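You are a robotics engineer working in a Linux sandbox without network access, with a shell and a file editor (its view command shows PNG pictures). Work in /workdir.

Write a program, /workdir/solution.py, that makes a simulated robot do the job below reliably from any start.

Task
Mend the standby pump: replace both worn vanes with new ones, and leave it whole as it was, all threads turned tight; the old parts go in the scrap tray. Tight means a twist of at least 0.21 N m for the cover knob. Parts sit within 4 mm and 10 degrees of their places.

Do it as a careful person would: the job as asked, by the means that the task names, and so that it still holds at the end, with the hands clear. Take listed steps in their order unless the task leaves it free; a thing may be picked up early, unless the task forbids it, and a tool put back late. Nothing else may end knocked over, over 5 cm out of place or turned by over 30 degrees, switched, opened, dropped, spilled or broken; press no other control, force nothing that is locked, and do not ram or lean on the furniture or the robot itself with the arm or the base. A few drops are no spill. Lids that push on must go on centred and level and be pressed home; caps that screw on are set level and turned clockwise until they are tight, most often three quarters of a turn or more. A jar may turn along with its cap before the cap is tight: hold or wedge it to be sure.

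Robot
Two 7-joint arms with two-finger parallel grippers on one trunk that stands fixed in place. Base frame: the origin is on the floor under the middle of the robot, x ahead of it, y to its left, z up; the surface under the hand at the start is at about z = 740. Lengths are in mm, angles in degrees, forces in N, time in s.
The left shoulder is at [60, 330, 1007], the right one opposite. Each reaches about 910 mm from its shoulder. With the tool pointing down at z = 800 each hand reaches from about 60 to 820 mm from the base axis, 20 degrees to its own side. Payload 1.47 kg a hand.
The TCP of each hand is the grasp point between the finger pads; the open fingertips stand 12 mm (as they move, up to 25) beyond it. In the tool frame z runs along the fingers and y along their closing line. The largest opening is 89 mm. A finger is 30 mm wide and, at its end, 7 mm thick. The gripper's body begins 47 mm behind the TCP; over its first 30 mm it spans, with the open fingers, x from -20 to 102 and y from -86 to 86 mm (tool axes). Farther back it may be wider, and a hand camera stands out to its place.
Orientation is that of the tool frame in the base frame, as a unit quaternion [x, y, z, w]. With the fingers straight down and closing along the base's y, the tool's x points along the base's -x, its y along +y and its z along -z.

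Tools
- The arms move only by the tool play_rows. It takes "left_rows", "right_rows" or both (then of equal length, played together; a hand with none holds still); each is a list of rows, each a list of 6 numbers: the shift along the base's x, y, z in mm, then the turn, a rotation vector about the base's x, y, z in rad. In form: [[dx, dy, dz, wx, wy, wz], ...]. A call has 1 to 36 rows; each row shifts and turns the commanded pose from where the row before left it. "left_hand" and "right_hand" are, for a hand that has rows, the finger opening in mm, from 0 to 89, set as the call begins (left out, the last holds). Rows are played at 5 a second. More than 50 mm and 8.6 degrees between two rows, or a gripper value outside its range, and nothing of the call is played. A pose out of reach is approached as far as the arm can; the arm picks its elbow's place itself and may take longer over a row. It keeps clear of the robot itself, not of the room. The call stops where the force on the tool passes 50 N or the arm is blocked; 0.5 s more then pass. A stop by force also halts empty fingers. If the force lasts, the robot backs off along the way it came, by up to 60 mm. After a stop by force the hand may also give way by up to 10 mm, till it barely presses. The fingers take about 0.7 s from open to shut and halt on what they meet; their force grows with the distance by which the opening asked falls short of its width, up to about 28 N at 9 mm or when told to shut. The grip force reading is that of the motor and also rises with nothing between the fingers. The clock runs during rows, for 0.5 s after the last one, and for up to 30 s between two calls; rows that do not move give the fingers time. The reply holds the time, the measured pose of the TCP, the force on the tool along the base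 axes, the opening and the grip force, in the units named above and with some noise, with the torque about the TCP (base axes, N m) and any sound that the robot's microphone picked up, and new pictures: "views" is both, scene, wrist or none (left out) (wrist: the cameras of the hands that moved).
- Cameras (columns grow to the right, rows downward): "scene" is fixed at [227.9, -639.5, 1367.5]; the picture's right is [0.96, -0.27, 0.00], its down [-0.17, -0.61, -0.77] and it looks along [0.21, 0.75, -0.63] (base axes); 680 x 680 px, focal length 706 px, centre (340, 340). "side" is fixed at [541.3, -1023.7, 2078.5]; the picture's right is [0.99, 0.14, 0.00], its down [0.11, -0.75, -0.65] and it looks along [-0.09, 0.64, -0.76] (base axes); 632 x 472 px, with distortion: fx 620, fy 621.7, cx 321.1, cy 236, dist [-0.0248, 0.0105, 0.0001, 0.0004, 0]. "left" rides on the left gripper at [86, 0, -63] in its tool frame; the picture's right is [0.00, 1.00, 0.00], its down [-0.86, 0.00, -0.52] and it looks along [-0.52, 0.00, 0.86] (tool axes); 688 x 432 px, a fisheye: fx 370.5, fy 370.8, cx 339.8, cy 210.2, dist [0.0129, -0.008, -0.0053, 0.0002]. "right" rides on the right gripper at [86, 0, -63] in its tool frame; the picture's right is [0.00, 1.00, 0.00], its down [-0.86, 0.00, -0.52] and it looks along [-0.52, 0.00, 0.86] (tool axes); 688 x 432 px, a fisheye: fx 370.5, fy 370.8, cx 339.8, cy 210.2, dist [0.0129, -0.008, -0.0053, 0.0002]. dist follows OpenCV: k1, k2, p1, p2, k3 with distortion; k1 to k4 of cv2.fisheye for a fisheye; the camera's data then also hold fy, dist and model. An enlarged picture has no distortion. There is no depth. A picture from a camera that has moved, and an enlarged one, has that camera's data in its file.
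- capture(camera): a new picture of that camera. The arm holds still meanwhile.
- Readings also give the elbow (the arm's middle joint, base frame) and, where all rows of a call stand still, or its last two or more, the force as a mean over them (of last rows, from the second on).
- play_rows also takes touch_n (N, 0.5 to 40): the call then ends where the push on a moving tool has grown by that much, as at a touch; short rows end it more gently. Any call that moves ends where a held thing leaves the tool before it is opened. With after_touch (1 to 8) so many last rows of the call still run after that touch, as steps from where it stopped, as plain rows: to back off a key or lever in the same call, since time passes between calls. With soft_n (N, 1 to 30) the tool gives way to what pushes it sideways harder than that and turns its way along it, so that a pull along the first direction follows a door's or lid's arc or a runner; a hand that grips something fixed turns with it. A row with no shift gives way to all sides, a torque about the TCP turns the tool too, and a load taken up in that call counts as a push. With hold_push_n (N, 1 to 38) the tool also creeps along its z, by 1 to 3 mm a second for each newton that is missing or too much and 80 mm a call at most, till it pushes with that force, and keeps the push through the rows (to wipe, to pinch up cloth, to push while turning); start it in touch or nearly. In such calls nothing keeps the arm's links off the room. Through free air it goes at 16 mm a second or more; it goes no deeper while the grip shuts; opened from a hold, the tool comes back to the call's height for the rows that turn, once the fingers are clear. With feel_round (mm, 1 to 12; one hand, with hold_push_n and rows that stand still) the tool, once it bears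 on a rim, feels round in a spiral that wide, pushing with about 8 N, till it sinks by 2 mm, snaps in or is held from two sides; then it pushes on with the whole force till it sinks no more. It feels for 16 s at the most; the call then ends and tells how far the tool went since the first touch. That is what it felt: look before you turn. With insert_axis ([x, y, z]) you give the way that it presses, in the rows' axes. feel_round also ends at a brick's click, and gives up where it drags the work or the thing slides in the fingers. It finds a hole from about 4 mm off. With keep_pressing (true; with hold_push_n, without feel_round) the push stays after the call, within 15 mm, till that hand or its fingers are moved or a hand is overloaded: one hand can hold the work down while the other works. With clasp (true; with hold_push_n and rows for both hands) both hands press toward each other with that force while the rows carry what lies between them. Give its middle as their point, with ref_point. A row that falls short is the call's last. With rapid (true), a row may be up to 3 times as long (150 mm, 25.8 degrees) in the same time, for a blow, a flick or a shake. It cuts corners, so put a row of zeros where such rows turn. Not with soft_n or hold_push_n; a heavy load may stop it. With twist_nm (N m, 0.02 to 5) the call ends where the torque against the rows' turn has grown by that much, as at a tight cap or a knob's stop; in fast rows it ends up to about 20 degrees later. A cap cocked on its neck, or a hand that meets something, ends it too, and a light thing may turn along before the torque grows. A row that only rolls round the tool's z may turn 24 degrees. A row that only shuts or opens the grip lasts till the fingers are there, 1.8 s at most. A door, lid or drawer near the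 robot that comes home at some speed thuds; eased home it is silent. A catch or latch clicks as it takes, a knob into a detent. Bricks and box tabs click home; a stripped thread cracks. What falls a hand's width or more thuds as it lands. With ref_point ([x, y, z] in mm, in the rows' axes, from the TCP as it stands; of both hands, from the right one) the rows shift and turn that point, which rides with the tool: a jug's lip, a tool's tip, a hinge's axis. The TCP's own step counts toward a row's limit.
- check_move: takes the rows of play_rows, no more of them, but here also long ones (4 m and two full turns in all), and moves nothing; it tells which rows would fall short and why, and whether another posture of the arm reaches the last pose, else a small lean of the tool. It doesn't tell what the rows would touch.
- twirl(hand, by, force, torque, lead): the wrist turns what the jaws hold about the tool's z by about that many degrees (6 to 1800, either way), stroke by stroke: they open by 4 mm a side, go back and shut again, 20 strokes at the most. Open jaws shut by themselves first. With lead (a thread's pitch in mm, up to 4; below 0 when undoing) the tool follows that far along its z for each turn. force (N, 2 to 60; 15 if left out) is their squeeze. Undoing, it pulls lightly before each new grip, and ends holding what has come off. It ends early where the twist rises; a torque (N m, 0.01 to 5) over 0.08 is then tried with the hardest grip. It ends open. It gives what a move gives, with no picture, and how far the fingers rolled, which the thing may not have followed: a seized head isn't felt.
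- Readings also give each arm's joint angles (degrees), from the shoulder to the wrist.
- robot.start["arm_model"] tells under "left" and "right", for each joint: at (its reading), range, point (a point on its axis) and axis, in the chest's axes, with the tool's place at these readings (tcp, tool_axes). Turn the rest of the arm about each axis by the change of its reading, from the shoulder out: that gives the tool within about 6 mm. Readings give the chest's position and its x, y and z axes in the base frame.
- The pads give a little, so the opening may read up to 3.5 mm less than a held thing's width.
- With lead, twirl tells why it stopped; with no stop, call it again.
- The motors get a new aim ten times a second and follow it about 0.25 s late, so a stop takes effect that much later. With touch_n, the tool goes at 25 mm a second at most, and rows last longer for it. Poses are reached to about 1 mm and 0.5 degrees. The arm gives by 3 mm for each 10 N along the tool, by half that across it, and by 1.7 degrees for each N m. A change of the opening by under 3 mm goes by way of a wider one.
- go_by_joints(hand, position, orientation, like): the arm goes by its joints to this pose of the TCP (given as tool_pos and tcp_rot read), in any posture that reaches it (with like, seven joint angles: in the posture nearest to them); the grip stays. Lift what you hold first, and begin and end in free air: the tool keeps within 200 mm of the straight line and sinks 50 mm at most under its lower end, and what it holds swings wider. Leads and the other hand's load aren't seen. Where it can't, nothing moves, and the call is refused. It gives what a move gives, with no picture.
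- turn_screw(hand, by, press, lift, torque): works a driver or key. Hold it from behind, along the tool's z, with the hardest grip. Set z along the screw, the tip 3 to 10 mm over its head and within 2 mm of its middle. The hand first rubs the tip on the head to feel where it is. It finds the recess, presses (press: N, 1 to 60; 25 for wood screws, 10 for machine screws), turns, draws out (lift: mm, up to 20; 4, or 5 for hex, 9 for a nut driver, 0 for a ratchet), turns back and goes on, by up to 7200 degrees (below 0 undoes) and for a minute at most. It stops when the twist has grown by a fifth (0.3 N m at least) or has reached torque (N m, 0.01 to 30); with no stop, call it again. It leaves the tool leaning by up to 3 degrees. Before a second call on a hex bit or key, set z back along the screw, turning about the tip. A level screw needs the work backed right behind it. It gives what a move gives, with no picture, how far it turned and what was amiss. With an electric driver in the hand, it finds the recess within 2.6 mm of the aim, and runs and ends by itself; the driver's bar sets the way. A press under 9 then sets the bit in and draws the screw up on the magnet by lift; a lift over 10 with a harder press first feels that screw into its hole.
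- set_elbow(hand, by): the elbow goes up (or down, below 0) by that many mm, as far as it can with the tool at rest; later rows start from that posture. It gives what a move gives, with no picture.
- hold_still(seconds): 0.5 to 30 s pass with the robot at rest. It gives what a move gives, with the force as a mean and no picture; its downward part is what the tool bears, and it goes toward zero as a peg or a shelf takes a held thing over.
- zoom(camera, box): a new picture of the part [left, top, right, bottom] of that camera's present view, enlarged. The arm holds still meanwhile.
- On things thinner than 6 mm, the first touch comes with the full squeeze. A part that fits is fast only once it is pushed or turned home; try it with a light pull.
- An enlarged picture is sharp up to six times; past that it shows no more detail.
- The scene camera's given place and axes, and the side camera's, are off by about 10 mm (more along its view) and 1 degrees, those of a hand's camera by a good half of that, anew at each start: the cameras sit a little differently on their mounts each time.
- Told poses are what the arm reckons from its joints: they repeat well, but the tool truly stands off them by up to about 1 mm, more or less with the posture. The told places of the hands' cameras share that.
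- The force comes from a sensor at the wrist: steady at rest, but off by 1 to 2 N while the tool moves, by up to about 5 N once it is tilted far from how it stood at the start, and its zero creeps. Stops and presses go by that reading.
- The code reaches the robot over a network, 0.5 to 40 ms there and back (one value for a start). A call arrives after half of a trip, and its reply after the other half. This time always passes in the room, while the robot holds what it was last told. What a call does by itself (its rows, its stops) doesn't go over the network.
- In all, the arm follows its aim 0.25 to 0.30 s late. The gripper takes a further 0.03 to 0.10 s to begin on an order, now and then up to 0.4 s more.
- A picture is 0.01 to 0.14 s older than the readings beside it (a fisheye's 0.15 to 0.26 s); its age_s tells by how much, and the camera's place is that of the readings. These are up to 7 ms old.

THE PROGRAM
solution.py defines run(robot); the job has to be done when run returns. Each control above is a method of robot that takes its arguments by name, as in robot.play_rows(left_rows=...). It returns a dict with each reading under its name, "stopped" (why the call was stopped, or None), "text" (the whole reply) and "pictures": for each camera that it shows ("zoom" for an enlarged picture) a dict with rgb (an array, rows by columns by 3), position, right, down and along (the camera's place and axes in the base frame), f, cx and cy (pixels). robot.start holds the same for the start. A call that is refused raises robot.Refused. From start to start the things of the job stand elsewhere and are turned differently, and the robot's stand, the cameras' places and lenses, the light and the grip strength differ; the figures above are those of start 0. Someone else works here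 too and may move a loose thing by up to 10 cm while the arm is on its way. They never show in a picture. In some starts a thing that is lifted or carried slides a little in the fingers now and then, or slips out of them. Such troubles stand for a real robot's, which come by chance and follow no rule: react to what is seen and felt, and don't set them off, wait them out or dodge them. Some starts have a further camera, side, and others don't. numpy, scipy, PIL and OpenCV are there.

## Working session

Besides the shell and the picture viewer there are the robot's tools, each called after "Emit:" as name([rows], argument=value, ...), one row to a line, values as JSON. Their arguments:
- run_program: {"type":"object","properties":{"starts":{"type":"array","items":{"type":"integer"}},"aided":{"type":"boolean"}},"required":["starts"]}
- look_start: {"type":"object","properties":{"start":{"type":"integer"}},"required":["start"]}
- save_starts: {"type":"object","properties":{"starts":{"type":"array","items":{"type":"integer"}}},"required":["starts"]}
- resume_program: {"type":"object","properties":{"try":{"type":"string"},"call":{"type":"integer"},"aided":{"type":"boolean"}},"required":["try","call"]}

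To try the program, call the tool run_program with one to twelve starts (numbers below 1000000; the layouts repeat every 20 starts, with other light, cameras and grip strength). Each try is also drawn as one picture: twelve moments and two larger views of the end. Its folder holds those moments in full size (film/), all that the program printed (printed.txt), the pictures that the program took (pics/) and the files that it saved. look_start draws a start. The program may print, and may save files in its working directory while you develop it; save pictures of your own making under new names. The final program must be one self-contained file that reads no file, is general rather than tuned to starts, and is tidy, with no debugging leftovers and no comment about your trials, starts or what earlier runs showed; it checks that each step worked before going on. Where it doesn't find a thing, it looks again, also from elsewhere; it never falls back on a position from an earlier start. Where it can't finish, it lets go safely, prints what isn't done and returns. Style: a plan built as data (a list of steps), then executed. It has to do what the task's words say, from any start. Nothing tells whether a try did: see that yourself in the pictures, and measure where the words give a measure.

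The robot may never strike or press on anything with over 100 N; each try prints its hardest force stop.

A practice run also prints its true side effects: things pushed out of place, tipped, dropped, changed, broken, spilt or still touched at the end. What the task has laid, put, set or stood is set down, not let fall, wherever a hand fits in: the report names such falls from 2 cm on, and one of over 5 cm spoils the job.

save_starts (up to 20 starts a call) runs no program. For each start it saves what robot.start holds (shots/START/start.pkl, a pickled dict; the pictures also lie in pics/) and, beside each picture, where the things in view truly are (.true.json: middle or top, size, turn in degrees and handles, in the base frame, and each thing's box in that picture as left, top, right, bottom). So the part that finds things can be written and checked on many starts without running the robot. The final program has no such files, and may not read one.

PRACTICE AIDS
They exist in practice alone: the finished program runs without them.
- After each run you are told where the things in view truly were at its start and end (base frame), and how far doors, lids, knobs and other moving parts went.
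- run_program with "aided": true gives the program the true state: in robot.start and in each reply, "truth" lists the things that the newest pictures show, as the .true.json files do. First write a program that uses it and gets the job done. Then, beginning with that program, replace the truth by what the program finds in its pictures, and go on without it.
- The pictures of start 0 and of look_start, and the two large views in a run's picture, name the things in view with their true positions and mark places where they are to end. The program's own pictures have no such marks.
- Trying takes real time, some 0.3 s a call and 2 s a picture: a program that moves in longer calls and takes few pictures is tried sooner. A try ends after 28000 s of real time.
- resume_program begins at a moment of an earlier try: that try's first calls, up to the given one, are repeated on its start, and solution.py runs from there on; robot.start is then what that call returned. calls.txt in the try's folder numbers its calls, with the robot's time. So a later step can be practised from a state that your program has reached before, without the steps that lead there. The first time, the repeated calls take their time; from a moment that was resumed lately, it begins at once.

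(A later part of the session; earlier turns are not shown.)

```bash
cd /workdir; cat src/30_vision*
```

```text
# ---------------------------------------------------------------- pictures

SURE, LIKELY, FAINT = 0.68, 0.42, 0.25


class View:
    """A picture with its camera.

    mount corrects the camera's told pose, bench is the bench top's colour in this camera,
    and own lists the bodies that cover part of the picture, such as the fingers."""

    def __init__(self, picture, mount=np.eye(4), bench=None, own=()):
        self.picture, self.mount, self.bench, self.own = picture, mount, bench, list(own)
        self.maps, self.interest = {}, 1.0
        self.rgb = cv2.GaussianBlur(picture["rgb"].astype(np.float32), (0, 0), 0.8)
        self.told = frame(picture["position"])
        axes = np.array([picture["right"], picture["down"], picture["along"]]).T
        self.told[:3, :3] = Rotation.from_matrix(axes).as_matrix()
        self.focal = np.array([picture["f"], picture.get("fy", picture["f"])])
        self.centre = np.array([picture["cx"], picture["cy"]]) - 0.5
        self.size = np.array(self.rgb.shape[1::-1])

    @property
    def pose(self):
        return self.told @ self.mount

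    @property
    def eye(self):
        return place_of(self.pose)

    def spread(self, angle):
        """The distance from the picture's centre, in focal lengths, of rays at this angle to the axis."""
        k = self.picture.get("dist", [0.0] * 4)
        if self.picture.get("model") == "fisheye":
            angle = np.minimum(angle, 1.5)
            return angle * np.polyval([*k[3::-1], 1], angle ** 2)
        slope = np.tan(np.minimum(angle, 1.3))
        return slope * np.polyval([k[1], k[0], 1], np.minimum(slope ** 2, 1))

    def project(self, points):
        local = carry(inv(self.pose), points)
        off = np.hypot(local[..., 0], local[..., 1]) + 1e-9
        scale = self.spread(np.arctan2(off, local[..., 2])) / off
        return local[..., :2] * scale[..., None] * self.focal + self.centre

    def rays(self, pixels):
        flat = (np.asarray(pixels, float) - self.centre) / self.focal
        angles = np.linspace(0, 1.3, 600)
        angle = np.interp(norm(flat, axis=-1, keepdims=True), self.spread(angles), angles)
        return np.concatenate([unit(flat) * np.sin(angle), np.cos(angle)], -1) @ self.pose[:3, :3].T

    def on_level(self, pixels, z):
        rays = self.rays(pixels)
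        return self.eye + rays * (z - self.eye[2]) / np.minimum(rays[..., 2:], -1e-3)

    def pixels_per_mm(self, point):
        return self.focal[0] / norm(point - self.eye)

    def shows(self, pixels, margin=3):
        return np.all((pixels >= margin) & (pixels < self.size - 1 - margin), -1)

    def sees(self, points, bodies=()):
        """Which points lie in the picture and are covered neither by the bodies nor by the hand."""
        return self.shows(self.project(points)) & (first_hit([*bodies, *self.own], points, self.eye - points) > 1)

    def tones(self, rgb):
        red, green, blue = np.moveaxis(np.log((rgb + 2) / (self.bench + 2)), -1, 0)
        return np.stack([red - green, blue - green, green], -1)

    def likeness(self, colour):
        """How like the colour each pixel of interest is, from 0 to 1."""
        if colour not in self.maps:
            tones = self.tones(self.rgb)
            beyond = np.maximum(np.maximum(colour.low - tones, tones - colour.high), 0) / colour.fade
            self.maps[colour] = (self.interest * np.exp(-np.sum(beyond ** 2, -1))).astype(np.float32)
        return self.maps[colour]

    def heed_changes(self, memories, bodies, ignored, terrain, size):
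        """Limits the interest to what has changed on the bench since the earlier views, bar the ignored bodies.

        The light differs between views, so only changes up to about the given size count."""
        coarse = self.size // 5
        pixels = (np.stack(np.meshgrid(*map(np.arange, coarse)), -1) + 0.5) * self.size / coarse - 0.5
        rays = self.rays(pixels)
        depth = np.minimum(first_hit(bodies, self.eye, rays), (terrain.level - self.eye[2]) / np.minimum(rays[..., 2], -0.05))
        spots = self.eye + rays * (depth[..., None] - 1)
        now = self.tones(sample(self.rgb, pixels))
        before = np.ma.median(np.ma.array([old.tones(sample(old.rgb, old.project(spots))) for old in memories],
                                          mask=[~old.sees(spots)[..., None].repeat(3, -1) for old in memories]), 0)
        width = int(min(size * self.focal[0] / np.median(depth) / 4, 75)) * 2 + 1
        light = cv2.medianBlur(np.clip(128 + 100 * (now - before).filled(0), 0, 255).astype(np.uint8), width) / 100 - 1.28
        expected = cv2.resize(before.filled(9) + light, self.size)
        change = cv2.GaussianBlur(self.tones(self.rgb) - expected, (0, 0), 1.2) / (0.1, 0.1, 0.35)
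        covered = ndimage.binary_dilation(first_hit(ignored, self.eye, rays) < depth + 1)
        wanted = ~covered & (terrain.under(spots, 12) >= terrain.level)
        self.interest = (1 - np.exp(-np.sum(change ** 2, -1) ** 2)) * cv2.resize(1.0 * wanted, self.size)
        self.maps.clear()


def sample(image, pixels):
    """The image's values at pixels given in an array of any shape."""
    flat = pixels.astype(np.float32).reshape(-1, 2)
    grid = np.resize(flat, (len(flat) // 512 + 1, 512, 2))
    values = cv2.remap(image, grid, None, cv2.INTER_LINEAR, borderMode=cv2.BORDER_REPLICATE)
    return values.reshape(-1, *image.shape[2:])[:len(flat)].reshape(pixels.shape[:-1] + image.shape[2:])


def outline(view, solids, pose, blockers=(), creases=False):
    """The visible points on a body's edges, in its own frame, with their pixels and outward normals."""
    points, tangents, faces = (np.vstack([getattr(s, k) for s in solids]) for k in ("points", "tangents", "faces"))
    facing = np.einsum("nij,nj->ni", faces, carry(inv(pose), view.eye) - points) > 0
    keep = facing[:, 0] != facing[:, 1]
    if creases:
        keep |= facing.all(1) & (np.sum(faces[:, 0] * faces[:, 1], 1) < 0.5)
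    keep[keep] = view.sees(carry(pose, points[keep]), [(solids, pose), *blockers])
    points, tangents, faces = points[keep], tangents[keep], faces[keep]
    pixels = view.project(carry(pose, points))
    along = unit(view.project(carry(pose, points + 0.1 * tangents)) - pixels)
    normals = np.stack([along[:, 1], -along[:, 0]], 1)
    outward = view.project(carry(pose, points + 0.1 * faces.sum(1))) - pixels
    return points, pixels, normals * np.where(np.sum(normals * outward, 1, keepdims=True) < 0, -1, 1)


def find_edges(view, pixels, normals, reach, colour=None):
    """How far along each normal the picture's edge lies, in pixels, and how much each finding counts.

    With a colour, edges count fully only where that colour ends."""
    steps = np.arange(-np.ceil(reach) - 3, np.ceil(reach) + 3.01, 0.5)
    side = np.stack([-normals[:, 1], normals[:, 0]], 1)
    lines = [pixels[:, None] + steps[:, None] * normals[:, None] + k * side[:, None] for k in (-1.5, 0, 1.5)]
    rgb = sample(view.rgb, np.array(lines)).mean(0)
    slope = norm(rgb[:, 2:] - rgb[:, :-2], axis=-1) / (rgb[:, 1:-1].mean(2) + rgb.mean((1, 2))[:, None] + 30) * 2
    before, slope, after, steps = slope[:, 4:-6], slope[:, 5:-5], slope[:, 6:-4], steps[6:-6]
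    belief = 1.0 * ((slope >= before) & (slope > after))
    if colour:
        like = sample(view.likeness(colour), np.array(lines)).mean(0)
        belief *= np.clip(0.15 + 3 * (like[:, :-12] - like[:, 12:]), 0.05, 1)
    best = np.arange(len(pixels)), np.argmax(belief * np.sqrt(slope) * np.exp(-0.7 * (steps / reach) ** 2), 1)
    bend = np.maximum(2 * slope[best] - before[best] - after[best], 1e-6)
    offsets = steps[best[1]] + np.clip(0.25 * (after[best] - before[best]) / bend, -0.25, 0.25)
    return offsets, belief[best] * np.clip((slope[best] - 0.015) / 0.05, 0, 1)


Piece = namedtuple("Piece", "solids pose colour creases", defaults=(None, False))
Fit = namedtuple("Fit", "pose support")


def fit_edges(views, pieces, pose, spreads, reaches, blockers=(), mount_spreads=()):
    """Moves a body, and with mount_spreads the views' mount too, till its edges lie on the pictures'.

    The spreads tell how far the given pose may be off along and about its own axes. Edges are sought
    within each of the reaches in turn. The support is the share of the edge that the pictures bear out."""
    start_mount = views[0].mount
    scales = np.array([*spreads, *mount_spreads], float)
    change = np.zeros(len(scales))

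    def posed(x):
        x = x * scales
        if mount_spreads:
            for view in views:
                view.mount = start_mount @ frame(x[6:9], x[9:])
        return pose @ frame(x[:3], x[3:6])

    def misses(x):
        body = posed(x)
        return np.concatenate([np.sum((view.project(carry(body, points)) - targets) * normals, 1)
                               for view, points, targets, normals, _ in found])

    support = 0.0
    for reach in reaches:
        body, found = posed(change), []
        for view, piece in itertools.product(views, pieces):
            others = [(p.solids, body @ p.pose) for p in pieces if p is not piece]
            points, pixels, normals = outline(view, piece.solids, body @ piece.pose, [*others, *blockers], piece.creases)
            if len(points):
                scale = view.pixels_per_mm(place_of(body @ piece.pose))
                offsets, weights = find_edges(view, pixels, normals, max(reach * scale, 2), piece.colour)
                targets = pixels + offsets[:, None] * normals
                found.append((view, carry(piece.pose, points), targets, normals / scale, weights))
        if not found:
            return Fit(body, 0.0)
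        trust = np.concatenate([f[-1] for f in found])
        miss = misses(change)
        slopes = np.array([misses(change + 1e-3 * e) - miss for e in np.eye(len(change))]).T / 1e-3
        step = np.zeros(len(change))
        for width in (0.6, 0.4, 0.3, 0.3, 0.3):
            weights = trust / (1 + ((miss + slopes @ step) / (width * reach)) ** 2) ** 2
            normal = slopes.T @ (slopes * weights[:, None]) + np.eye(len(change))
            step = -np.linalg.solve(normal, slopes.T @ (weights * miss) + change)
        change = change + step
        support = float(np.sum(trust * (np.abs(misses(change)) < 0.9))) / max(len(trust), 25)
    return Fit(posed(change), support)


def knob_pairs(view, height):
    """Rough poses of the pump, from pairs of red patches that stand as far apart as its studs."""
    red = view.rgb[..., 1:].max(-1) < 0.7 * view.rgb[..., 0] - 4
    count, _, stats, centres = cv2.connectedComponentsWithStats(red.astype(np.uint8))
    places = view.on_level(centres, height + STUD_TOP)
    areas = stats[:, cv2.CC_STAT_AREA] / np.array([view.pixels_per_mm(place) for place in places]) ** 2
    for a, b in itertools.combinations([places[i] for i in range(1, count) if 400 < areas[i] < 2000], 2):
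        if abs(norm(a - b) - STUD_SPAN) < 20:
            yield frame((a + b) / 2 - STUD_TOP * UP, (0, 0, bearing(a - b) % 180 - 90))


class Window:
    """A coarse square of a view round a place: how like a colour each cell is, and how far off the known things are."""

    CELLS = 48

    def __init__(self, view, place, width, colour, bodies, level):
        self.eye, self.axes = view.eye, swing_onto(UP, unit(place - view.eye))[:3, :3]
        self.step = width / self.CELLS / norm(place - view.eye)
        ticks = (np.arange(self.CELLS) + 0.5 - self.CELLS / 2) * self.step
        rays = np.array([(a, b, 1) for a in ticks for b in ticks]) @ self.axes.T
        pixels = view.project(self.eye + rays)
        in_sight = view.shows(pixels) & np.isinf(first_hit(view.own, self.eye, rays))
        bench = (level - self.eye[2]) / np.minimum(rays[:, 2], -1e-3)
        self.depth = in_sight * np.minimum(first_hit(bodies, self.eye, rays), bench)
        self.likeness = in_sight * sample(view.likeness(colour), pixels)

    def gain(self, points):
        """For each set of points, by how many cells of the colour it covers more than of other colours."""
        local = (points - self.eye) @ self.axes
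        index = np.clip(local[..., :2] / local[..., 2:] / self.step + self.CELLS / 2, 0, self.CELLS - 1).astype(int)
        cells = index[..., 0] * self.CELLS + index[..., 1]
        covered = np.zeros((len(points), self.CELLS ** 2 + 1), np.float32)
        covered[np.arange(len(points))[:, None], np.where(local[..., 2] < self.depth[cells] + 1, cells, -1)] = 1
        return covered[:, :-1] @ (self.likeness - 0.4)


def patches(kind, views, bodies, terrain, centre, radius, count=5):
    """Places within the radius where the views show a patch of a kind's colour and of about its size."""
    ticks = np.arange(-radius, radius, 5.0)
    grid = np.stack(np.meshgrid(centre[0] + ticks, centre[1] + ticks, 0), -1)[:, :, 0]
    grid[..., 2] = terrain.under(grid, 2)
    points = np.stack([grid + rise * kind.middle[2] * UP for rise in (0.2, 0.8, 1.5)])
    total, seen = 0, 0
    for view in views:
        scale = kind.size * view.pixels_per_mm(centre)
        like = cv2.resize(view.likeness(kind.colour), None, fx=0.25, fy=0.25, interpolation=cv2.INTER_AREA)
        patchy = cv2.GaussianBlur(like, (0, 0), 0.025 * scale) - cv2.GaussianBlur(like, (0, 0), 0.12 * scale)
        sight = view.sees(points[1] + 8 * UP, bodies) & view.shows(view.project(points))
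        total, seen = total + sight * sample(patchy, view.project(points) / 4 - 0.4), seen + sight
    merit = total / (seen + 0.7) * (abs(grid[..., 2] - terrain.level) < 150)
    peaks = (merit == ndimage.maximum_filter(merit, (5, *[int(kind.size / 7)] * 2))) & (merit > 0.05)
    return points[peaks][np.argsort(-merit[peaks])][:count]


def bare_bench(views, terrain):
    """Which cells of a terrain the views show to be bare bench top."""
    ground = terrain.places(np.s_[0:2 * terrain.HALF:4, 0:2 * terrain.HALF:4], terrain.level)
    votes, seen = 0, 1
    for view in views:
        pixels = view.project(ground)
        shown = view.shows(pixels)
        votes, seen = votes + shown * (sample(view.likeness(BENCH), pixels) > 0.3), seen + shown
    labels, _ = ndimage.label(ndimage.binary_opening(ndimage.median_filter(votes > 0.3 * seen, 3), iterations=2))
    return np.kron(labels == np.bincount(labels[labels > 0]).argmax(), np.ones((4, 4), bool))


def hull(cells):
    corners = cv2.convexHull(cv2.findNonZero(cells.astype(np.uint8)))
    return cv2.fillConvexPoly(np.zeros(cells.shape, np.uint8), corners, 1) > 0


def best_cover(kind, views, bodies, terrain, place, random):
    """The pose near a place in which a kind's outline best covers its colour in the views."""
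    windows = [Window(view, place, 2 * kind.size, kind.colour, bodies, terrain.level) for view in views]
    body = (skin(kind.solids, kind.size / 27) - kind.middle) * 0.95
    rests = Rotation.from_matrix([swing_onto(up, UP)[:3, :3] for up, _ in kind.stances])
    turns = Rotation.from_rotvec(random.uniform(0, 360, (700, 1)) * UP, degrees=True) * rests[random.integers(len(rests), size=700)]
    places = np.tile(place, (700, 1))
    for step in range(11):
        noise = 0.74 ** step
        lean = kind.tumbles * (random.random((len(places), 1)) < 0.5) * (1 - UP)
        turns = Rotation.from_rotvec(random.normal(0, 35 * noise, places.shape) * (lean + UP), degrees=True) * turns
        places = places + random.normal(0, kind.size / 7 * noise, places.shape)
        points = places[:, None] + body @ turns.as_matrix().transpose(0, 2, 1)
        sink = terrain.gap(points, -1) - 0.5
        sink = np.where(random.random(len(sink)) < 0.5 * kind.tumbles, np.maximum(sink, 0), sink)
        places, points = places - sink[:, None] * UP, points - sink[:, None, None] * UP
        order = np.argsort(-sum(window.gain(points) for window in windows))
        best = frame(places[order[0]], turns[order[0]].as_rotvec(degrees=True))
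        chosen = np.repeat(order[:30], 8)
        places, turns = places[chosen], turns[chosen]
    return best @ frame(-kind.middle)


def refit(kind, pose, views, bodies, spreads, reaches=(5, 3, 1.5, 1), axes=None):
    """Fits a part's edges; the spreads are along and about the given axes, else level ones through its middle."""
    axes = frame(carry(pose, kind.middle)) if axes is None else axes
    piece = Piece(kind.solids, inv(axes) @ pose, kind.colour)
    fit = fit_edges(views, [piece], axes, spreads, reaches, bodies)
    return Fit(fit.pose @ piece.pose, fit.support)


def polish(kind, pose, views, bodies, terrain):
    """Fits a part's edges freely, and then as lying flat on what is under it if the pictures allow that."""
    reaches = (0.05 * kind.size + 3, 4, 2.5, 1.5, 1)
    if not kind.tumbles:
        return refit(kind, raised(pose, terrain.level - pose[2, 3]), views, bodies, (6, 6, 0.1, 0.01, 0.01, 10), reaches)
    fit = refit(kind, pose, views, bodies, (6, 6, 5, 10, 10, 10), reaches)
    up = fit.pose[2, :3]
    nearest = min((stance for stance, _ in kind.stances), key=lambda stance: angle_between(stance, up))
    if angle_between(nearest, up) < 12:
        middle = frame(carry(fit.pose, kind.middle))
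        level = middle @ swing_onto(fit.pose[:3, :3] @ nearest, UP) @ inv(middle) @ fit.pose
        gap = terrain.gap(carry(level, kind.skin), -2)
        level = refit(kind, raised(level, -gap * (abs(gap) < 4)), views, bodies, (3, 3, 0.3, 0.01, 0.01, 5), (3, 1.5, 1))
        if level.support > fit.support - 0.05:
            return level
    return fit


def buried(kind, pose, bodies, level):
    """Whether a part in this pose would be sunk in the bench, or have its handle inside one of the bodies."""
    points = carry(pose, kind.handle.surface(4))
    depths = [solid.depth(carry(inv(at), points)).max() for solids, at in bodies for solid in solids]
    return max(*depths, level - carry(pose, kind.skin)[:, 2].min()) > 3.5


def weighed(kind, fit, views, bodies):
    """A fit, with less support if little of the part would be in sight or if that lacks its colour."""
    inner = carry(fit.pose, kind.middle + 0.85 * (kind.skin - kind.middle))
    seen = np.array([view.sees(carry(fit.pose, kind.skin), bodies) for view in views])
    likeness = np.array([sample(view.likeness(kind.colour), view.project(inner)) for view in views])
    sight, fill = np.sort(seen.mean(1))[-2:].mean(), np.sum(likeness * seen) / (seen.sum() + 1)
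    return Fit(fit.pose, fit.support * min(sight / 0.55, 1) * min(fill / 0.55, 1))


def search(kind, views, bodies, terrain, centre, radius):
    """Fits of a kind of part within the radius of a centre, the likeliest places first."""
    random = np.random.default_rng(0)
    for place in patches(kind, views, bodies, terrain, centre, radius):
        near = [view for view in views if view.shows(view.project(place))]
        for _ in range(2):
            fit = polish(kind, best_cover(kind, near, bodies, terrain, place, random), near, bodies, terrain)
            if not (kind.tumbles and buried(kind, fit.pose, bodies, terrain.level)):
                yield fit


def best_of(fits):
    """The first sure one of the fits, or else the best; a later one has to be clearly better."""
    best = Fit(None, -1.0)
    for fit in fits:
        if fit.support > best.support + 0.04:
            best = fit
        if best.support > SURE:
            break
    return best
```

```bash
cd /workdir; cat src/40_arm* src/50_bench*
```

```text
# ---------------------------------------------------------------- arms

class Trouble(Exception):
    """A step has not worked; it may be tried again, and has used up so many of its tries."""

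    def __init__(self, text, tries=1):
        super().__init__(text)
        self.tries = tries


CARRY_GAP = 11


def tool(place, yaw, swing=(0, 0)):
    """The pose of a tool that points down, is swung about x and y and then turned by the yaw."""
    return frame(place, (0, 0, yaw)) @ frame(turn=(*swing, 0)) @ DOWN


def coordinates(pose, near):
    """A tool's place, yaw and swing as six numbers, with the yaw within half a turn of the given one."""
    _, _, z, w = Rotation.from_matrix((pose @ DOWN)[:3, :3]).as_quat()
    yaw = near + (np.degrees(2 * np.arctan2(z, w)) - near + 180) % 360 - 180
    return np.array([*place_of(pose), yaw, *turn_of(spin(-yaw) @ pose @ DOWN)[:2]])


def pose_at(state):
    return tool(state[:3], state[3], state[4:])


def paced(states, shift, turn):
    """States along a polyline, none further from the one before than the shift and the turn."""
    steps = np.diff(states, axis=0)
    costs = np.maximum(norm(steps[:, :3], axis=1) / shift, (abs(steps[:, 3]) + norm(steps[:, 4:], axis=1)) / turn)
    clock = np.r_[0, np.cumsum(costs)]
    ticks = np.linspace(0, clock[-1], int(clock[-1]) + 2)
    return np.stack([np.interp(ticks, clock, column) for column in np.transpose(states)], 1)


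def rows_through(states):
    poses = [pose_at(state) for state in states]
    return [np.r_[place_of(b) - place_of(a), np.radians(turn_of(b @ inv(a)))].tolist() for a, b in zip(poses, poses[1:])]


class Arm:
    """One arm with its hand and camera.

    While it holds a part, that part's pose rides with the tool, and it is carried with so much leeway."""

    def __init__(self, robot, side):
        self.robot, self.side, self.readings = robot, side, dict(robot.start)
        self.sign = 1 if side == "left" else -1
        self.mid_yaw, self.shoulder = 150 * self.sign, np.array([60, 330 * self.sign])
        self.mount, self.bench = np.eye(4), None
        self.load, self.hold, self.width, self.leeway, self.aimed = None, None, 0.0, CARRY_GAP, self.state
        self.first_pose, self.first_view, self.first_views = self.pose, View(robot.start["pictures"][side]), []
        self.home = np.array([280, 470 * self.sign, self.place[2]])

    def read(self, name):
        return np.array(self.readings[f"{self.side}_{name}"], float)

    @property
    def place(self):
        return self.read("tool_pos")

    @property
    def pose(self):
        return frame(self.place, Rotation.from_quat(self.read("tcp_rot")).as_rotvec(degrees=True))

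    @property
    def opening(self):
        return int(round(float(self.read("opening"))))

    @property
    def state(self):
        return coordinates(self.pose, self.mid_yaw + self.sign * self.read("joint angles")[6])

    def aim(self, pose):
        """The state to aim for to get to a pose: by a small turn if one will do, else within the wrist's range."""
        near = coordinates(pose, self.aimed[3])
        return near if abs(near[3] - self.aimed[3]) < 10 else coordinates(pose, self.mid_yaw)

    def distance_to(self, places):
        return norm(places[..., :2] - self.shoulder, axis=-1)

    def strain(self, poses):
        """How awkward tool poses are; infinite where the wrist cannot take them or the tool leans too far."""
        turn = poses @ DOWN
        yaw = np.degrees(np.arctan2(turn[..., 1, 0] - turn[..., 0, 1], turn[..., 0, 0] + turn[..., 1, 1]))
        twist = abs((yaw - self.mid_yaw + 180) % 360 - 180)
        lean = np.degrees(np.arccos(np.clip(turn[..., 2, 2], -1, 1)))
        able = (twist < 162) & (lean < 62) & (self.distance_to(poses[..., :3, 3]) < 790)
        return np.where(able, 0.3 * twist + 0.06 * lean ** 2, np.inf)

    def take(self, part, width):
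        """Notes that the fingers have closed on a part of this width."""
        self.load, self.hold, self.width, self.leeway = part, inv(self.pose) @ part.pose, width, CARRY_GAP
        part.fallen, part.misses = False, 0

    def call(self, control, **arguments):
        """Runs a control and returns why it stopped, if it did.

        The arm follows its aim in small jumps, so a small miss corrects the reckoned aim only in part."""
        reply = getattr(self.robot, control)(**arguments)
        self.readings.update(reply)
        miss = self.state - self.aimed
        self.aimed = self.aimed + miss * np.clip(abs(miss) / np.repeat((1.2, 0.9), 3), 0.2, 1)
        stopped = reply["stopped"] or ""
        if self.load:
            part = self.load
            part.pose = self.pose @ self.hold
            if self.opening < 0.6 * self.width or "left the tool" in stopped:
                self.load, part.known, part.fallen = None, False, True
                raise Trouble(f"the {part.name} slipped out of the {self.side} hand")
        return stopped

    def play(self, states, opening=None, **options):
        if opening is not None:
            options[f"{self.side}_hand"] = opening
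        for first in range(0, len(states) - 1, 36):
            stretch = states[first:first + 37]
            self.aimed = stretch[-1]
            stopped = self.call("play_rows", **{f"{self.side}_rows": rows_through(stretch)}, **options)
            if stopped:
                return stopped
        return ""

    def set_opening(self, opening):
        self.play([self.aimed] * 5, opening)

    def follow(self, states, speed, **options):
        states = paced(states, speed / 5, 8)
        return self.play([*states, states[-1], states[-1]], **options)

    def move(self, pose, speed=60, **options):
        return self.follow([self.aimed, self.aim(pose)], speed, **options)

    def shift(self, by, speed=30):
        return self.move(frame(by) @ pose_at(self.aimed), speed)

    def feel(self, pose, force, speed=15):
        """Moves toward a pose till the tool meets something; tells whether it did."""
        return bool(self.move(pose, speed, touch_n=force))

    def points(self, opening=None):
        """Points on the hand and its load, in the tool's frame."""
        points = [hand_points(self.opening)] + [hand_points(opening or self.opening)] * bool(opening)
        return np.vstack(points + ([carry(self.hold, self.load.kind.skin)] if self.load else []))

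    def reaches(self, *poses):
        states = paced([self.state, *map(self.aim, poses)], 300, 60)
        try:
            return "short" not in self.robot.check_move(**{f"{self.side}_rows": rows_through(states)})["text"]
        except self.robot.Refused:
            return False

    def travel(self, goal, terrain, opening=None):
        """Goes to a pose over whatever stands between. A load is carried low and by feel; after a bump, higher."""
        points, margin = self.points(opening), self.leeway if self.load else 30
        start, end = self.aimed, self.aim(goal)
        path = paced([start, np.r_[end[:2], start[2], end[3:]]], 5, 3)
        needed = np.array([s[2] + margin - terrain.gap(carry(pose_at(s), points), margin) for s in path])
        if not self.load:
            needed = np.maximum(needed, np.linspace(start[2], end[2], len(path)))
        needed = np.r_[start[2], np.maximum(needed[:-1], needed[1:]), end[2]]
        levels = np.minimum(np.maximum.accumulate(needed), np.maximum.accumulate(needed[::-1])[::-1])
        states = np.repeat(path, 2, 0)
        states[:, 2] = np.repeat(levels, 2)[1:-1]
        stopped = self.follow(states, 25, touch_n=12) if self.load else self.follow(states, 170, opening=opening)
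        if stopped:
            self.leeway += 15
            raise Trouble(f"the {self.side} arm was stopped on its way: {stopped}")

    @property
    def parked(self):
        return norm(self.place - self.home) < 20

    def unwind(self, terrain):
        """Brings the elbow back over the arm if it has wandered to the side, which costs reach."""
        joints = self.read("joint angles").tolist()
        if abs(joints[2]) > 40 and not (self.load or self.parked):
            self.shift(max(70 - terrain.gap(carry(self.pose, self.points()), 50), 0) * UP, 100)
            like = [-self.sign * float(bearing(self.place[:2] - self.shoulder)), 0, 0, joints[3], 0, *joints[5:]]
            with contextlib.suppress(self.robot.Refused):
                self.call("go_by_joints", hand=self.side, position=self.place.tolist(),
                          orientation=self.read("tcp_rot").tolist(), like=like)

    def viewpoint(self, target, yaw, pitch, distance):
        """The tool's pose from which the camera sees the target a little above the picture's middle."""
        camera = tool((0, 0, 0), yaw, (0, pitch)) @ inv(self.first_pose) @ self.first_view.told
        return tool(target - carry(camera, distance * unit(np.array([0, -0.1, 1]))), yaw, (0, pitch))

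    def look(self, points=None):
        """A picture from the hand's camera; given points, an enlarged one that shows them."""
        box_ = None if points is None else self.framing(points)
        if box_:
            reply = self.robot.zoom(camera=self.side, box=box_)
        else:
            reply = self.robot.capture(camera=self.side)
        return View(next(iter(reply["pictures"].values())), self.mount, self.bench, [(fingers(self.opening), self.pose)])

    def framing(self, points):
        """The square of the camera's picture that holds the points, or None if they need all of it."""
        lens = self.first_view
        lens.mount = self.mount
        pixels = np.clip(lens.project(carry(self.first_pose @ inv(self.pose), points)), 0, lens.size)
        side = max(np.ptp(pixels, axis=0).max() + 70, 200)
        if side > lens.size.min():
            return None
        corner = np.clip((pixels.min(0) + pixels.max(0) - side) / 2, 0, lens.size - side)
        return [int(v) for v in (*corner, *(corner + side))]
# ---------------------------------------------------------------- what is on the bench

# Places in the pump's frame from over which the whole bench is seen.
TOUR = [(0, 0, 0), (-110, 170, 0), (-110, -170, 0), (90, 220, 0), (70, -230, 0), (-40, 300, 0), (-30, -360, 0)]


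class Part:
    """A thing on the bench. Its seats are poses in which it is sunk into, or over, another thing.

    fallen tells that it was not set down where it is, and misses counts the failed tries to pick it up."""

    def __init__(self, name, kind, seats=()):
        self.name, self.kind, self.seats = name, kind, list(seats)
        self.pose, self.known = (self.seats[0], True) if self.seats else (None, False)
        self.fallen, self.misses = False, 0

    @property
    def middle(self):
        return carry(self.pose, self.kind.middle)

    @property
    def points(self):
        return carry(self.pose, self.kind.skin)

    def found(self, pose):
        """Notes where it is; of the poses that look alike, the one nearest to the last is kept."""
        if self.pose is not None:
            pose = min((pose @ twin for twin in self.kind.twins), key=lambda p: norm(turn_of(inv(self.pose) @ p)))
        self.pose, self.known = pose, True

    def astray(self, pose):
        """How far it stands out of the room that it would fill in the pose."""
        points = carry(inv(pose), self.points)
        return -np.max([solid.depth(points) for solid in self.kind.solids], 0).min()

    def note_seat(self):
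        """If it sits in its first seat, moves its seats to where it has just been seen."""
        if self.seats and self.astray(self.seats[0]) < 3:
            seat = self.seats[0]
            seen = frame((*self.pose[:2, 3], seat[2, 3]), turn_of(self.pose @ inv(seat)) * UP)
            self.seats = [seen @ frame(-place_of(seat)) @ other for other in self.seats]


class Bench:
    """The pump, the parts round it, and the two arms that look at them."""

    def __init__(self, robot):
        self.robot = robot
        self.left, self.right = self.arms = [Arm(robot, side) for side in ("left", "right")]
        self.pump, self.parts = frame((450, 0, BENCH_HEIGHT)), {}
        self.bare, self.extent, self.memories = None, True, []
        self.random = np.random.default_rng(0)

    def add(self, name, kind, seats=()):
        self.parts[name] = Part(name, kind, seats)
        return self.parts[name]

    def other(self, arm):
        return self.right if arm is self.left else self.left

    def holder_of(self, part):
        return next((arm for arm in self.arms if arm.load is part), None)

    def bodies(self, *without):
        return [(PUMP, self.pump), *((part.kind.shell, part.pose) for part in self.parts.values()
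                                     if part.known and part not in without and not self.holder_of(part))]

    def terrain(self, *without):
        return Terrain(place_of(self.pump), [(KEEP_OUT, self.pump), *self.bodies(*without)], self.extent)

    def remember(self, views):
        """Keeps views of the bench as it now is, against which a fallen part will stand out."""
        for view in views:
            view.own += self.bodies()
        self.memories += views

    def unwind(self):
        terrain = self.terrain()
        for arm in self.arms:
            arm.unwind(terrain)

    def park(self, *arms):
        for arm in arms:
            if not arm.parked:
                arm.travel(tool(arm.home, arm.state[3]), self.terrain())

    def use(self, arm):
        """Gets the other arm out of this one's way."""
        self.unwind()
        self.park(self.other(arm))
        return arm

    def views_of(self, place, distance, points=None):
        """Pictures of a place from up to three sides, enlarged to the points if these are given."""
        terrain, views = self.terrain(), []
        nearest = sorted(self.arms, key=lambda arm: arm.distance_to(place) - 250 * (not arm.parked))
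        for arm in [arm for arm in self.arms if arm.load] or sorted(nearest, key=lambda arm: arm.distance_to(place) > 620):
            self.use(arm)
            sweep = 1 if arm.state[3] < arm.mid_yaw else -1
            for twist in (-115, 0, 115, 58, -58):
                poses = (arm.viewpoint(place, arm.mid_yaw + sweep * twist, -8, distance + more) for more in range(0, 200, 25))
                pose = next((p for p in poses if terrain.gap(carry(p, arm.points()), 20) > 25), None)
                if len(views) < 3 and pose is not None and arm.reaches(pose):
                    arm.travel(pose, terrain)
                    views.append(arm.look(points))
            if views:
                break
        return views

    def side_views(self, arm, points):
        """A picture of an arm's load from the other hand, as nearly along the closing line as that hand gets; or none."""
        other, terrain = self.other(arm), self.terrain()
        for way in sorted(-arm.sign * np.arange(60, 121, 15), key=lambda a: -abs(heading(a) @ arm.pose[:3, 1])):
            pose = other.viewpoint(arm.load.middle, way + 180, -25, 370)
            if terrain.gap(carry(pose, other.points()), 20) > 25 and other.reaches(pose):
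                other.travel(pose, terrain)
                view = other.look(points)
                view.own.append((fingers(arm.opening), arm.pose))
                self.park(other)
                return [view]
        return []

    def best_fit(self, part, views, guesses, centre, radius):
        """Where the views show a part: at one of the guesses or within the radius, but not in the place of its like."""
        if not views:
            return best_of([])
        bodies, terrain = self.bodies(part), self.terrain(part)
        others = [other for other in self.parts.values() if other.known and other.kind is part.kind and other is not part]
        for view in views if self.memories else []:
            view.heed_changes(self.memories, bodies, [(other.kind.solids, other.pose) for other in others], terrain, part.kind.size)
        fits = itertools.chain((polish(part.kind, pose, views, bodies, terrain) for pose in guesses),
                               search(part.kind, views, bodies, terrain, centre, radius))
        return best_of(weighed(part.kind, fit, views, bodies) for fit in fits if all(other.astray(fit.pose) > 4 for other in others))

    def examine(self, part, pose):
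        """Looks closely at where a part seems to be, and notes its pose if it is there."""
        middle = carry(pose, part.kind.middle)
        views = self.views_of(middle, 130 + 0.7 * part.kind.size, carry(pose, part.kind.skin))
        fit = self.best_fit(part, views, [pose], middle, 20)
        if fit.support > LIKELY:
            part.found(fit.pose)
        return fit.support > LIKELY

    def seek(self, part, views, centre, radius):
        """Looks for a part in the views, first where it is likely to be; tells whether it was found."""
        guesses = [pose for pose in (part.pose, *part.seats) if pose is not None and norm(place_of(pose) - centre) < radius]
        fit = self.best_fit(part, views, guesses, centre, radius)
        return fit.support > FAINT and self.examine(part, fit.pose)

    def locate(self, part):
        """Finds a part: near where it was last, or else anywhere on the bench."""
        part.known = False
        last = place_of(self.pump) if part.pose is None else part.middle
        tour = sorted(carry(self.pump, TOUR), key=lambda place: norm(place - last))
        for centre, distance, radius in [(last, 210, 140), *((place, 300, 200) for place in tour)]:
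            centre = np.array([*centre[:2], min(centre[2], max(self.terrain().under(centre, 10), self.pump[2, 3]) + 15)])
            if self.seek(part, self.views_of(centre, distance), centre, radius):
                return
        raise Trouble(f"the {part.name} was not found", 4)

    def confirm(self, part, view, spreads=(3, 3, 0.4, 0.7, 0.7, 4)):
        """Checks in one picture that a part is where it should be, and corrects its pose."""
        fit = refit(part.kind, part.pose, [view], self.bodies(part), spreads, (3.5, 2, 1))
        part.known = fit.support > LIKELY
        if part.known:
            part.pose = fit.pose
        return part.known

    def free_ground(self, part):
        """The terrain, with a wall on all that is not bare bench."""
        terrain = self.terrain(part)
        terrain.heights += 100 * ~self.bare
        return terrain

    def rule_out(self, points):
        """Notes that the bench is not bare under the points."""
        self.bare[self.terrain().cells(points)] = False
```

```bash
cd /workdir; cat src/60_moves*
```

```text
# ---------------------------------------------------------------- picking and placing

HOVER = frame((0, 0, -36))
SPARE_PLACES = [(-135, 0, 0), (-135, 170, 0), (-135, -170, 0), (110, 200, 0)]
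NUDGES = [frame(), *(frame(1.3 * heading(a)) for a in range(0, 360, 60)),
          *(frame(2.6 * heading(a)) for a in range(15, 360, 30))]

Goal = namedtuple("Goal", "pose cost", defaults=(0,))
Move = namedtuple("Move", "arm grip opening goal")


def pinches(part, terrain):
    """The grips by which a part can be had as it lies, upright or leaning, with the fingers clear of the ground."""
    handle = part.kind.handle.surface(1)
    centre = carry(part.pose, part.kind.handle.centre)
    for closing in (s * c for c in part.kind.closings for s in (1, -1)):
        across, depths = part.pose[:3, :3] @ closing, handle @ closing
        if abs(across[2]) > 0.6:
            continue
        face, width = carry(part.pose, handle[depths > depths.max() - 0.6]), np.ptp(depths)
        along = unit(across * across[2] - UP)
        upright = frame(centre)
        upright[:3, :3] = np.array([np.cross(across, along), across, along]).T
        tip = fingertip(width)
        for lean, shift in itertools.product(range(-55, 56, 11), range(-20, 21, 8)):
            pose = upright @ frame(turn=(0, lean, 0)) @ frame((shift, 0, 12 - tip))
            lack = 0.7 - terrain.gap(carry(pose, skin_of_fingers(round(width) + 4)))
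            pose = pose @ frame((0, 0, max(lack, 0) / pose[2, 2]))
            x, _, z = carry(inv(pose), face).T
            pinched = np.sum((abs(x) < 15) & (z < tip) & (z > tip - 42))
            if pinched >= 8:
                yield Grip(inv(part.pose) @ pose, width, 1000 / np.sqrt(pinched) + 300 * abs(across[2]))


def plan_move(bench, part, grips, goals, arms):
    """The cheapest way of gripping a part that also serves to bring it to one of the goals, or None."""
    terrain = bench.terrain(part)
    held = bench.holder_of(part)
    if held:
        arms, grips = [arm for arm in arms if arm is held], [Grip(inv(held.hold), held.width, 0)]
    if not (arms and grips and goals):
        return None
    in_part = np.array([grip.pose for grip in grips])
    picks, places = part.pose @ in_part, np.array([goal.pose for goal in goals]) @ in_part[:, None]
    turns = 20 * norm(places[..., :3, :3] - picks[:, None, :3, :3], axis=(-1, -2))
    whims = 80 * part.misses * bench.random.random(len(grips))
    fixed = turns + np.add.outer([grip.cost for grip in grips] + whims, [goal.cost for goal in goals])
    costs = np.array([fixed + arm.strain(places) + (0 if held else arm.strain(picks)[:, None]) + 100 * (arm is not arms[0])
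                      for arm in arms])

    def fits(pose, width, opening, margin):
        return all(terrain.gap(carry(pose, hand_points(o)), margin) > 0 for o in (round(width), opening))

    @functools.lru_cache(None)
    def pick_opening(g):
        openings = (round(grips[g].width + slack) for slack in (15, 8))
        return next((o for o in openings if (held or fits(picks[g], grips[g].width, o, 1))
                     and not pierces(part, grips[g].pose, o)), None)

    @functools.lru_cache(None)
    def pick_reached(a, g):
        return bool(held) or arms[a].reaches(picks[g] @ HOVER, picks[g])

    refusals = 0
    for index in np.argsort(costs, axis=None)[:min(np.isfinite(costs).sum(), 20000)]:
        a, g, k = np.unravel_index(index, costs.shape)
        opening = pick_opening(g)
        if opening and fits(places[g, k], grips[g].width, opening, 1) and pick_reached(a, g):
            if arms[a].reaches(raised(picks[g], 40), raised(places[g, k], 40), places[g, k]):
                return Move(arms[a], grips[g], opening, goals[k].pose)
            refusals += 1
            if refusals > 40:
                break
    return None


def pierces(part, grip_pose, opening):
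    points = carry(grip_pose, hand_points(opening))
    return any(solid.depth(points).max() > 0 for solid in part.kind.solids)


def back_out(arm):
    arm.shift(arm.pose[:3, :3] @ place_of(HOVER), 60)


def reach_for(bench, part, arm, grip, opening):
    """Brings the open fingers round a part, after a last look at it from just above."""
    bench.use(arm).travel(part.pose @ grip.pose @ HOVER, bench.terrain(), opening)
    if not bench.confirm(part, arm.look(part.points)):
        raise Trouble(f"the {part.name} is not where it was")
    part.note_seat()
    pose = part.pose @ grip.pose
    grounded = bench.terrain(part).gap(carry(pose, hand_points(round(grip.width)))) < 3
    arm.move(pose @ HOVER, 30)
    touched = arm.feel(pose @ frame((0, 0, 6 * grounded)), 3, 12 if grounded else 20)
    if touched and carry(inv(pose), arm.place)[2] < -4 - 2 * grounded:
        back_out(arm)
        part.known = False
        raise Trouble(f"the fingers met something on their way to the {part.name}")


def pick(bench, part, move):
    arm, width = move.arm, move.grip.width
    part.misses += 1
    reach_for(bench, part, arm, move.grip, move.opening)
    arm.set_opening(0)
    if not 0.6 * width < arm.opening < width + 3:
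        arm.set_opening(move.opening)
        back_out(arm)
        part.known = False
        raise Trouble(f"the fingers missed the {part.name}")
    arm.take(part, width)
    lift(bench, arm)


def clearance(bench, arm, pose):
    """How far the load has to rise from a pose, with the hand, to be clear of all round it."""
    points = carry(pose @ inv(arm.hold), arm.points())
    return max(arm.leeway - bench.terrain().gap(points, 4), 0)


def lift(bench, arm):
    """Raises the load clear; where it sticks, the hand gives way sideways."""
    clear = raised(arm.pose, clearance(bench, arm, arm.load.pose))
    if arm.feel(clear, 12, 25) and arm.move(clear, 15, soft_n=3):
        raise Trouble(f"the {arm.load.name} is stuck")


def hover(bench, arm, goal, least=0):
    """Carries the load to just over a goal."""
    arm.travel(raised(goal, max(clearance(bench, arm, goal), least)) @ inv(arm.hold), bench.terrain())


def gauge_load(bench, arm, views=None):
    """Sees how the load now sits in the fingers, in which it may have slid."""
    part = arm.load
    views = views or [arm.look(part.points)]
    pinch = arm.pose @ frame((0, 0, fingertip(arm.width) - 8))
    spreads = (1.5, 0.5, 2, 0.6, 3, 1.5) if len(views) == 1 else (3, 1, 3, 0.6, 6, 0.4)
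    slid = (frame(slide * pinch[:3, 2]) @ part.pose for slide in (0, 4, 8))
    fits = [refit(part.kind, pose, views, bench.bodies(), spreads, axes=pinch) for pose in slid]
    fit = fits[np.argmax([fit.support - 0.03 * k for k, fit in enumerate(fits)])]
    if fit.support > FAINT:
        part.pose = fit.pose
        arm.take(part, arm.width)


def height_over(arm, goal):
    return (arm.load.middle - carry(goal, arm.load.kind.middle))[2]


def lower(arm, goal, force=4, beyond=6):
    """Lowers the load toward a goal till it meets something; tells how far over the goal it then is."""
    arm.feel(raised(goal, -beyond) @ inv(arm.hold), force)
    return height_over(arm, goal)


def align(arm, goal):
    """Sets the load right over a goal, at its present height."""
    arm.move(raised(goal, height_over(arm, goal)) @ inv(arm.hold), 30)


def sink(arm, goal, nudges):
    """Lowers the load into a seat. Where it catches, it is eased off and tried a little to the side."""
    deepest, tries = np.inf, [goal]
    while tries:
        aim = tries.pop(0)
        align(arm, aim)
        height = lower(arm, aim)
        if height < 6:
            return
        if height < deepest - 4:
            deepest, tries = height, [aim @ nudge for nudge in nudges]
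        arm.shift(3 * UP)
    raise Trouble(f"the {arm.load.name} does not go down into its seat")


def release(arm, goal, opening):
    """Lets go of the load, which has come to rest at the goal's height."""
    arm.load.pose = raised(arm.load.pose, -height_over(arm, goal))
    arm.load = None
    arm.set_opening(opening)
    back_out(arm)


def leave(bench, arm, goal, opening):
    """Lets go of the load, and looks whether it has stayed."""
    part = arm.load
    release(arm, goal, opening)
    bench.confirm(part, arm.look(part.points), (2, 2, 1.5, 1.5, 1.5, 3))


def set_down(bench, arm, goal, opening):
    part = arm.load
    hover(bench, arm, goal, 28)
    gauge_load(bench, arm)
    align(arm, goal)
    if lower(arm, goal, 3, 14) > 10:
        bench.rule_out(part.points)
        lift(bench, arm)
        raise Trouble(f"something is in the way under the {part.name}")
    leave(bench, arm, goal, opening)


def spare_goals(bench, part, wish, stances, arm):
    """Poses in which a part can rest on bare bench in an arm's reach, as near to the wished place as there is room."""
    terrain = bench.free_ground(part)
    yaw = bearing(bench.pump[:, 0])
    shifts = sorted((np.array([x, y, 0]) for x in range(-360, 361, 12) for y in range(-360, 361, 12)), key=norm)
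    footprint = carry(part.kind.resting(UP, wish, yaw), part.kind.skin[::3])
    margin = 16 if len(stances) == 1 else 40
    place = next((wish + shift for shift in shifts if 300 < arm.distance_to(wish + shift) < 640
                  and terrain.gap(footprint + shift, margin) > -1), None)
    if place is None:
        return []
    goals = [Goal(part.kind.resting(up, place, yaw + turn), cost) for up, cost in stances for turn in range(0, 360, 30)]
    return [goal for goal in goals if terrain.gap(carry(goal.pose, part.kind.skin[::3]), 14) > -1]


def carry_over(bench, part, grips, goals, arms, place):
    """Picks a part up by one of the grips and places it at one of the goals, if there is a way; tells whether there was."""
    move = plan_move(bench, part, grips, goals, arms)
    if move:
        if not move.arm.load:
            pick(bench, part, move)
        place(bench, move.arm, move.goal, move.opening)
    return bool(move)


def all_grips(bench, part):
    """Every grip on a part as it lies. The empty hands make room, so that either arm can be tried."""
    bench.park(*(arm for arm in bench.arms if not arm.load))
    return [*part.kind.grips, *pinches(part, bench.terrain(part))]


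def regrasp(bench, part, arm):
    """Moves a part that an arm cannot work with as it lies to a better stance or place, if there is a way."""
    grips = all_grips(bench, part)
    here = np.array([*part.middle[:2], bench.pump[2, 3]])
    return any(carry_over(bench, part, grips, spare_goals(bench, part, wish, part.kind.stances, arm), bench.arms, set_down)
               for wish in (here, *carry(bench.pump, SPARE_PLACES)))


def ways_out(bench, part, terrain):
    """The shifts along which a part is free to slide, first those that end on the most open ground."""
    points, shifts = part.points, []
    floor = min(terrain.gap(points, -1), 0) - 1.5
    for way in ROUND:
        path = np.arange(5, 96, 5)[:, None] * way
        shifts += list(path[np.logical_and.accumulate(terrain.gap(points + path[:, None], -1) > floor)][3::3])
    disc = part.middle + np.array([radius * way for radius in range(10, 61, 10) for way in ROUND])

    def cost(shift):
        steps = abs(terrain.under(disc + shift) - terrain.under(part.middle + shift))
        return np.minimum(steps, 25).mean() + 0.03 * norm(shift) + bench.random.random()

    return sorted(shifts, key=cost)


def presses(bench, part, terrain):
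    """Pairs of an arm and a pose in which its shut fingers bear on a part and on nothing else, the best first."""
    relief, found = Terrain(place_of(bench.pump), [(part.kind.solids, part.pose)]), []
    spots = [part.middle, *(part.middle + 0.7 * (bench.random.permutation(part.points)[:24] - part.middle))]
    for yaw, swing in itertools.product(range(0, 360, 30), ((0, 0), (0, 22), (0, -22), (18, 0), (-18, 0))):
        tips = carry(tool((0, 0, 0), yaw, swing), skin_of_fingers(0))
        lowest = tips[tips[:, 2] < tips[:, 2].min() + 0.5].mean(0)
        for spot in spots:
            pose = tool(spot - lowest, yaw, swing)
            pose = raised(pose, -relief.gap(tips + spot - lowest))
            if terrain.gap(carry(pose, hand_points(0)), 2) > 2.5:
                found += [(arm.strain(pose) + 5 * norm((spot - part.middle)[:2]) + 0.2 * arm.distance_to(spot), arm, pose)
                          for arm in bench.arms]
    return [(arm, pose) for cost, arm, pose in sorted(found, key=lambda f: f[0]) if np.isfinite(cost)]


def drag(bench, part):
    """Bears on a part with shut fingers and slides it toward open ground, if there is a way; tells whether there was."""
    if bench.holder_of(part):
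        return False
    bench.park(*bench.arms)
    terrain = bench.terrain(part)
    ways = ((shift, arm, pose) for shift, (arm, pose) in itertools.product(ways_out(bench, part, terrain), presses(bench, part, terrain)[:300])
            if all(terrain.gap(carry(frame(share * shift) @ pose, hand_points(0)), 2) > 1 for share in np.linspace(1, 0.1, 8)))
    for shift, arm, pose in itertools.islice(ways, 60):
        if arm.reaches(raised(pose, 30), pose, frame(shift) @ pose):
            arm.travel(raised(pose, 30), bench.terrain(), 0)
            part.known, part.misses = False, 0
            if arm.feel(raised(pose, -6), 3):
                arm.move(frame(shift) @ pose_at(arm.aimed), 20, hold_push_n=6, soft_n=12)
                part.pose = frame(shift) @ part.pose
            arm.shift(30 * UP, 60)
            return True
    return False


def bring(bench, part, arrived, goals, place, arms, any_grip=False):
    """Gets a part to where arrived() holds: goals() lists the poses to aim for and place puts it into one.

    A part that has fallen there is picked up and set down anew, unless the fingers keep missing it."""
    ways = [lambda: part.misses > 1 and drag(bench, part),
            lambda: carry_over(bench, part, part.kind.grips, goals(), arms, place),
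            lambda: carry_over(bench, part, all_grips(bench, part)[:None if any_grip else len(part.kind.grips)], goals(), arms, place),
            lambda: regrasp(bench, part, arms[0]),
            lambda: drag(bench, part)]
    for _ in range(6):
        if not part.known:
            bench.locate(part)
        if not bench.holder_of(part) and arrived() and (not part.fallen or part.misses > 3):
            return
        bench.unwind()
        if not any(way() for way in ways):
            part.known, part.misses = bool(bench.holder_of(part)), part.misses + 2
            raise Trouble(f"the {part.name} lies where the fingers cannot get at it", 2)
    raise Trouble(f"the {part.name} does not stay where it is put")
```

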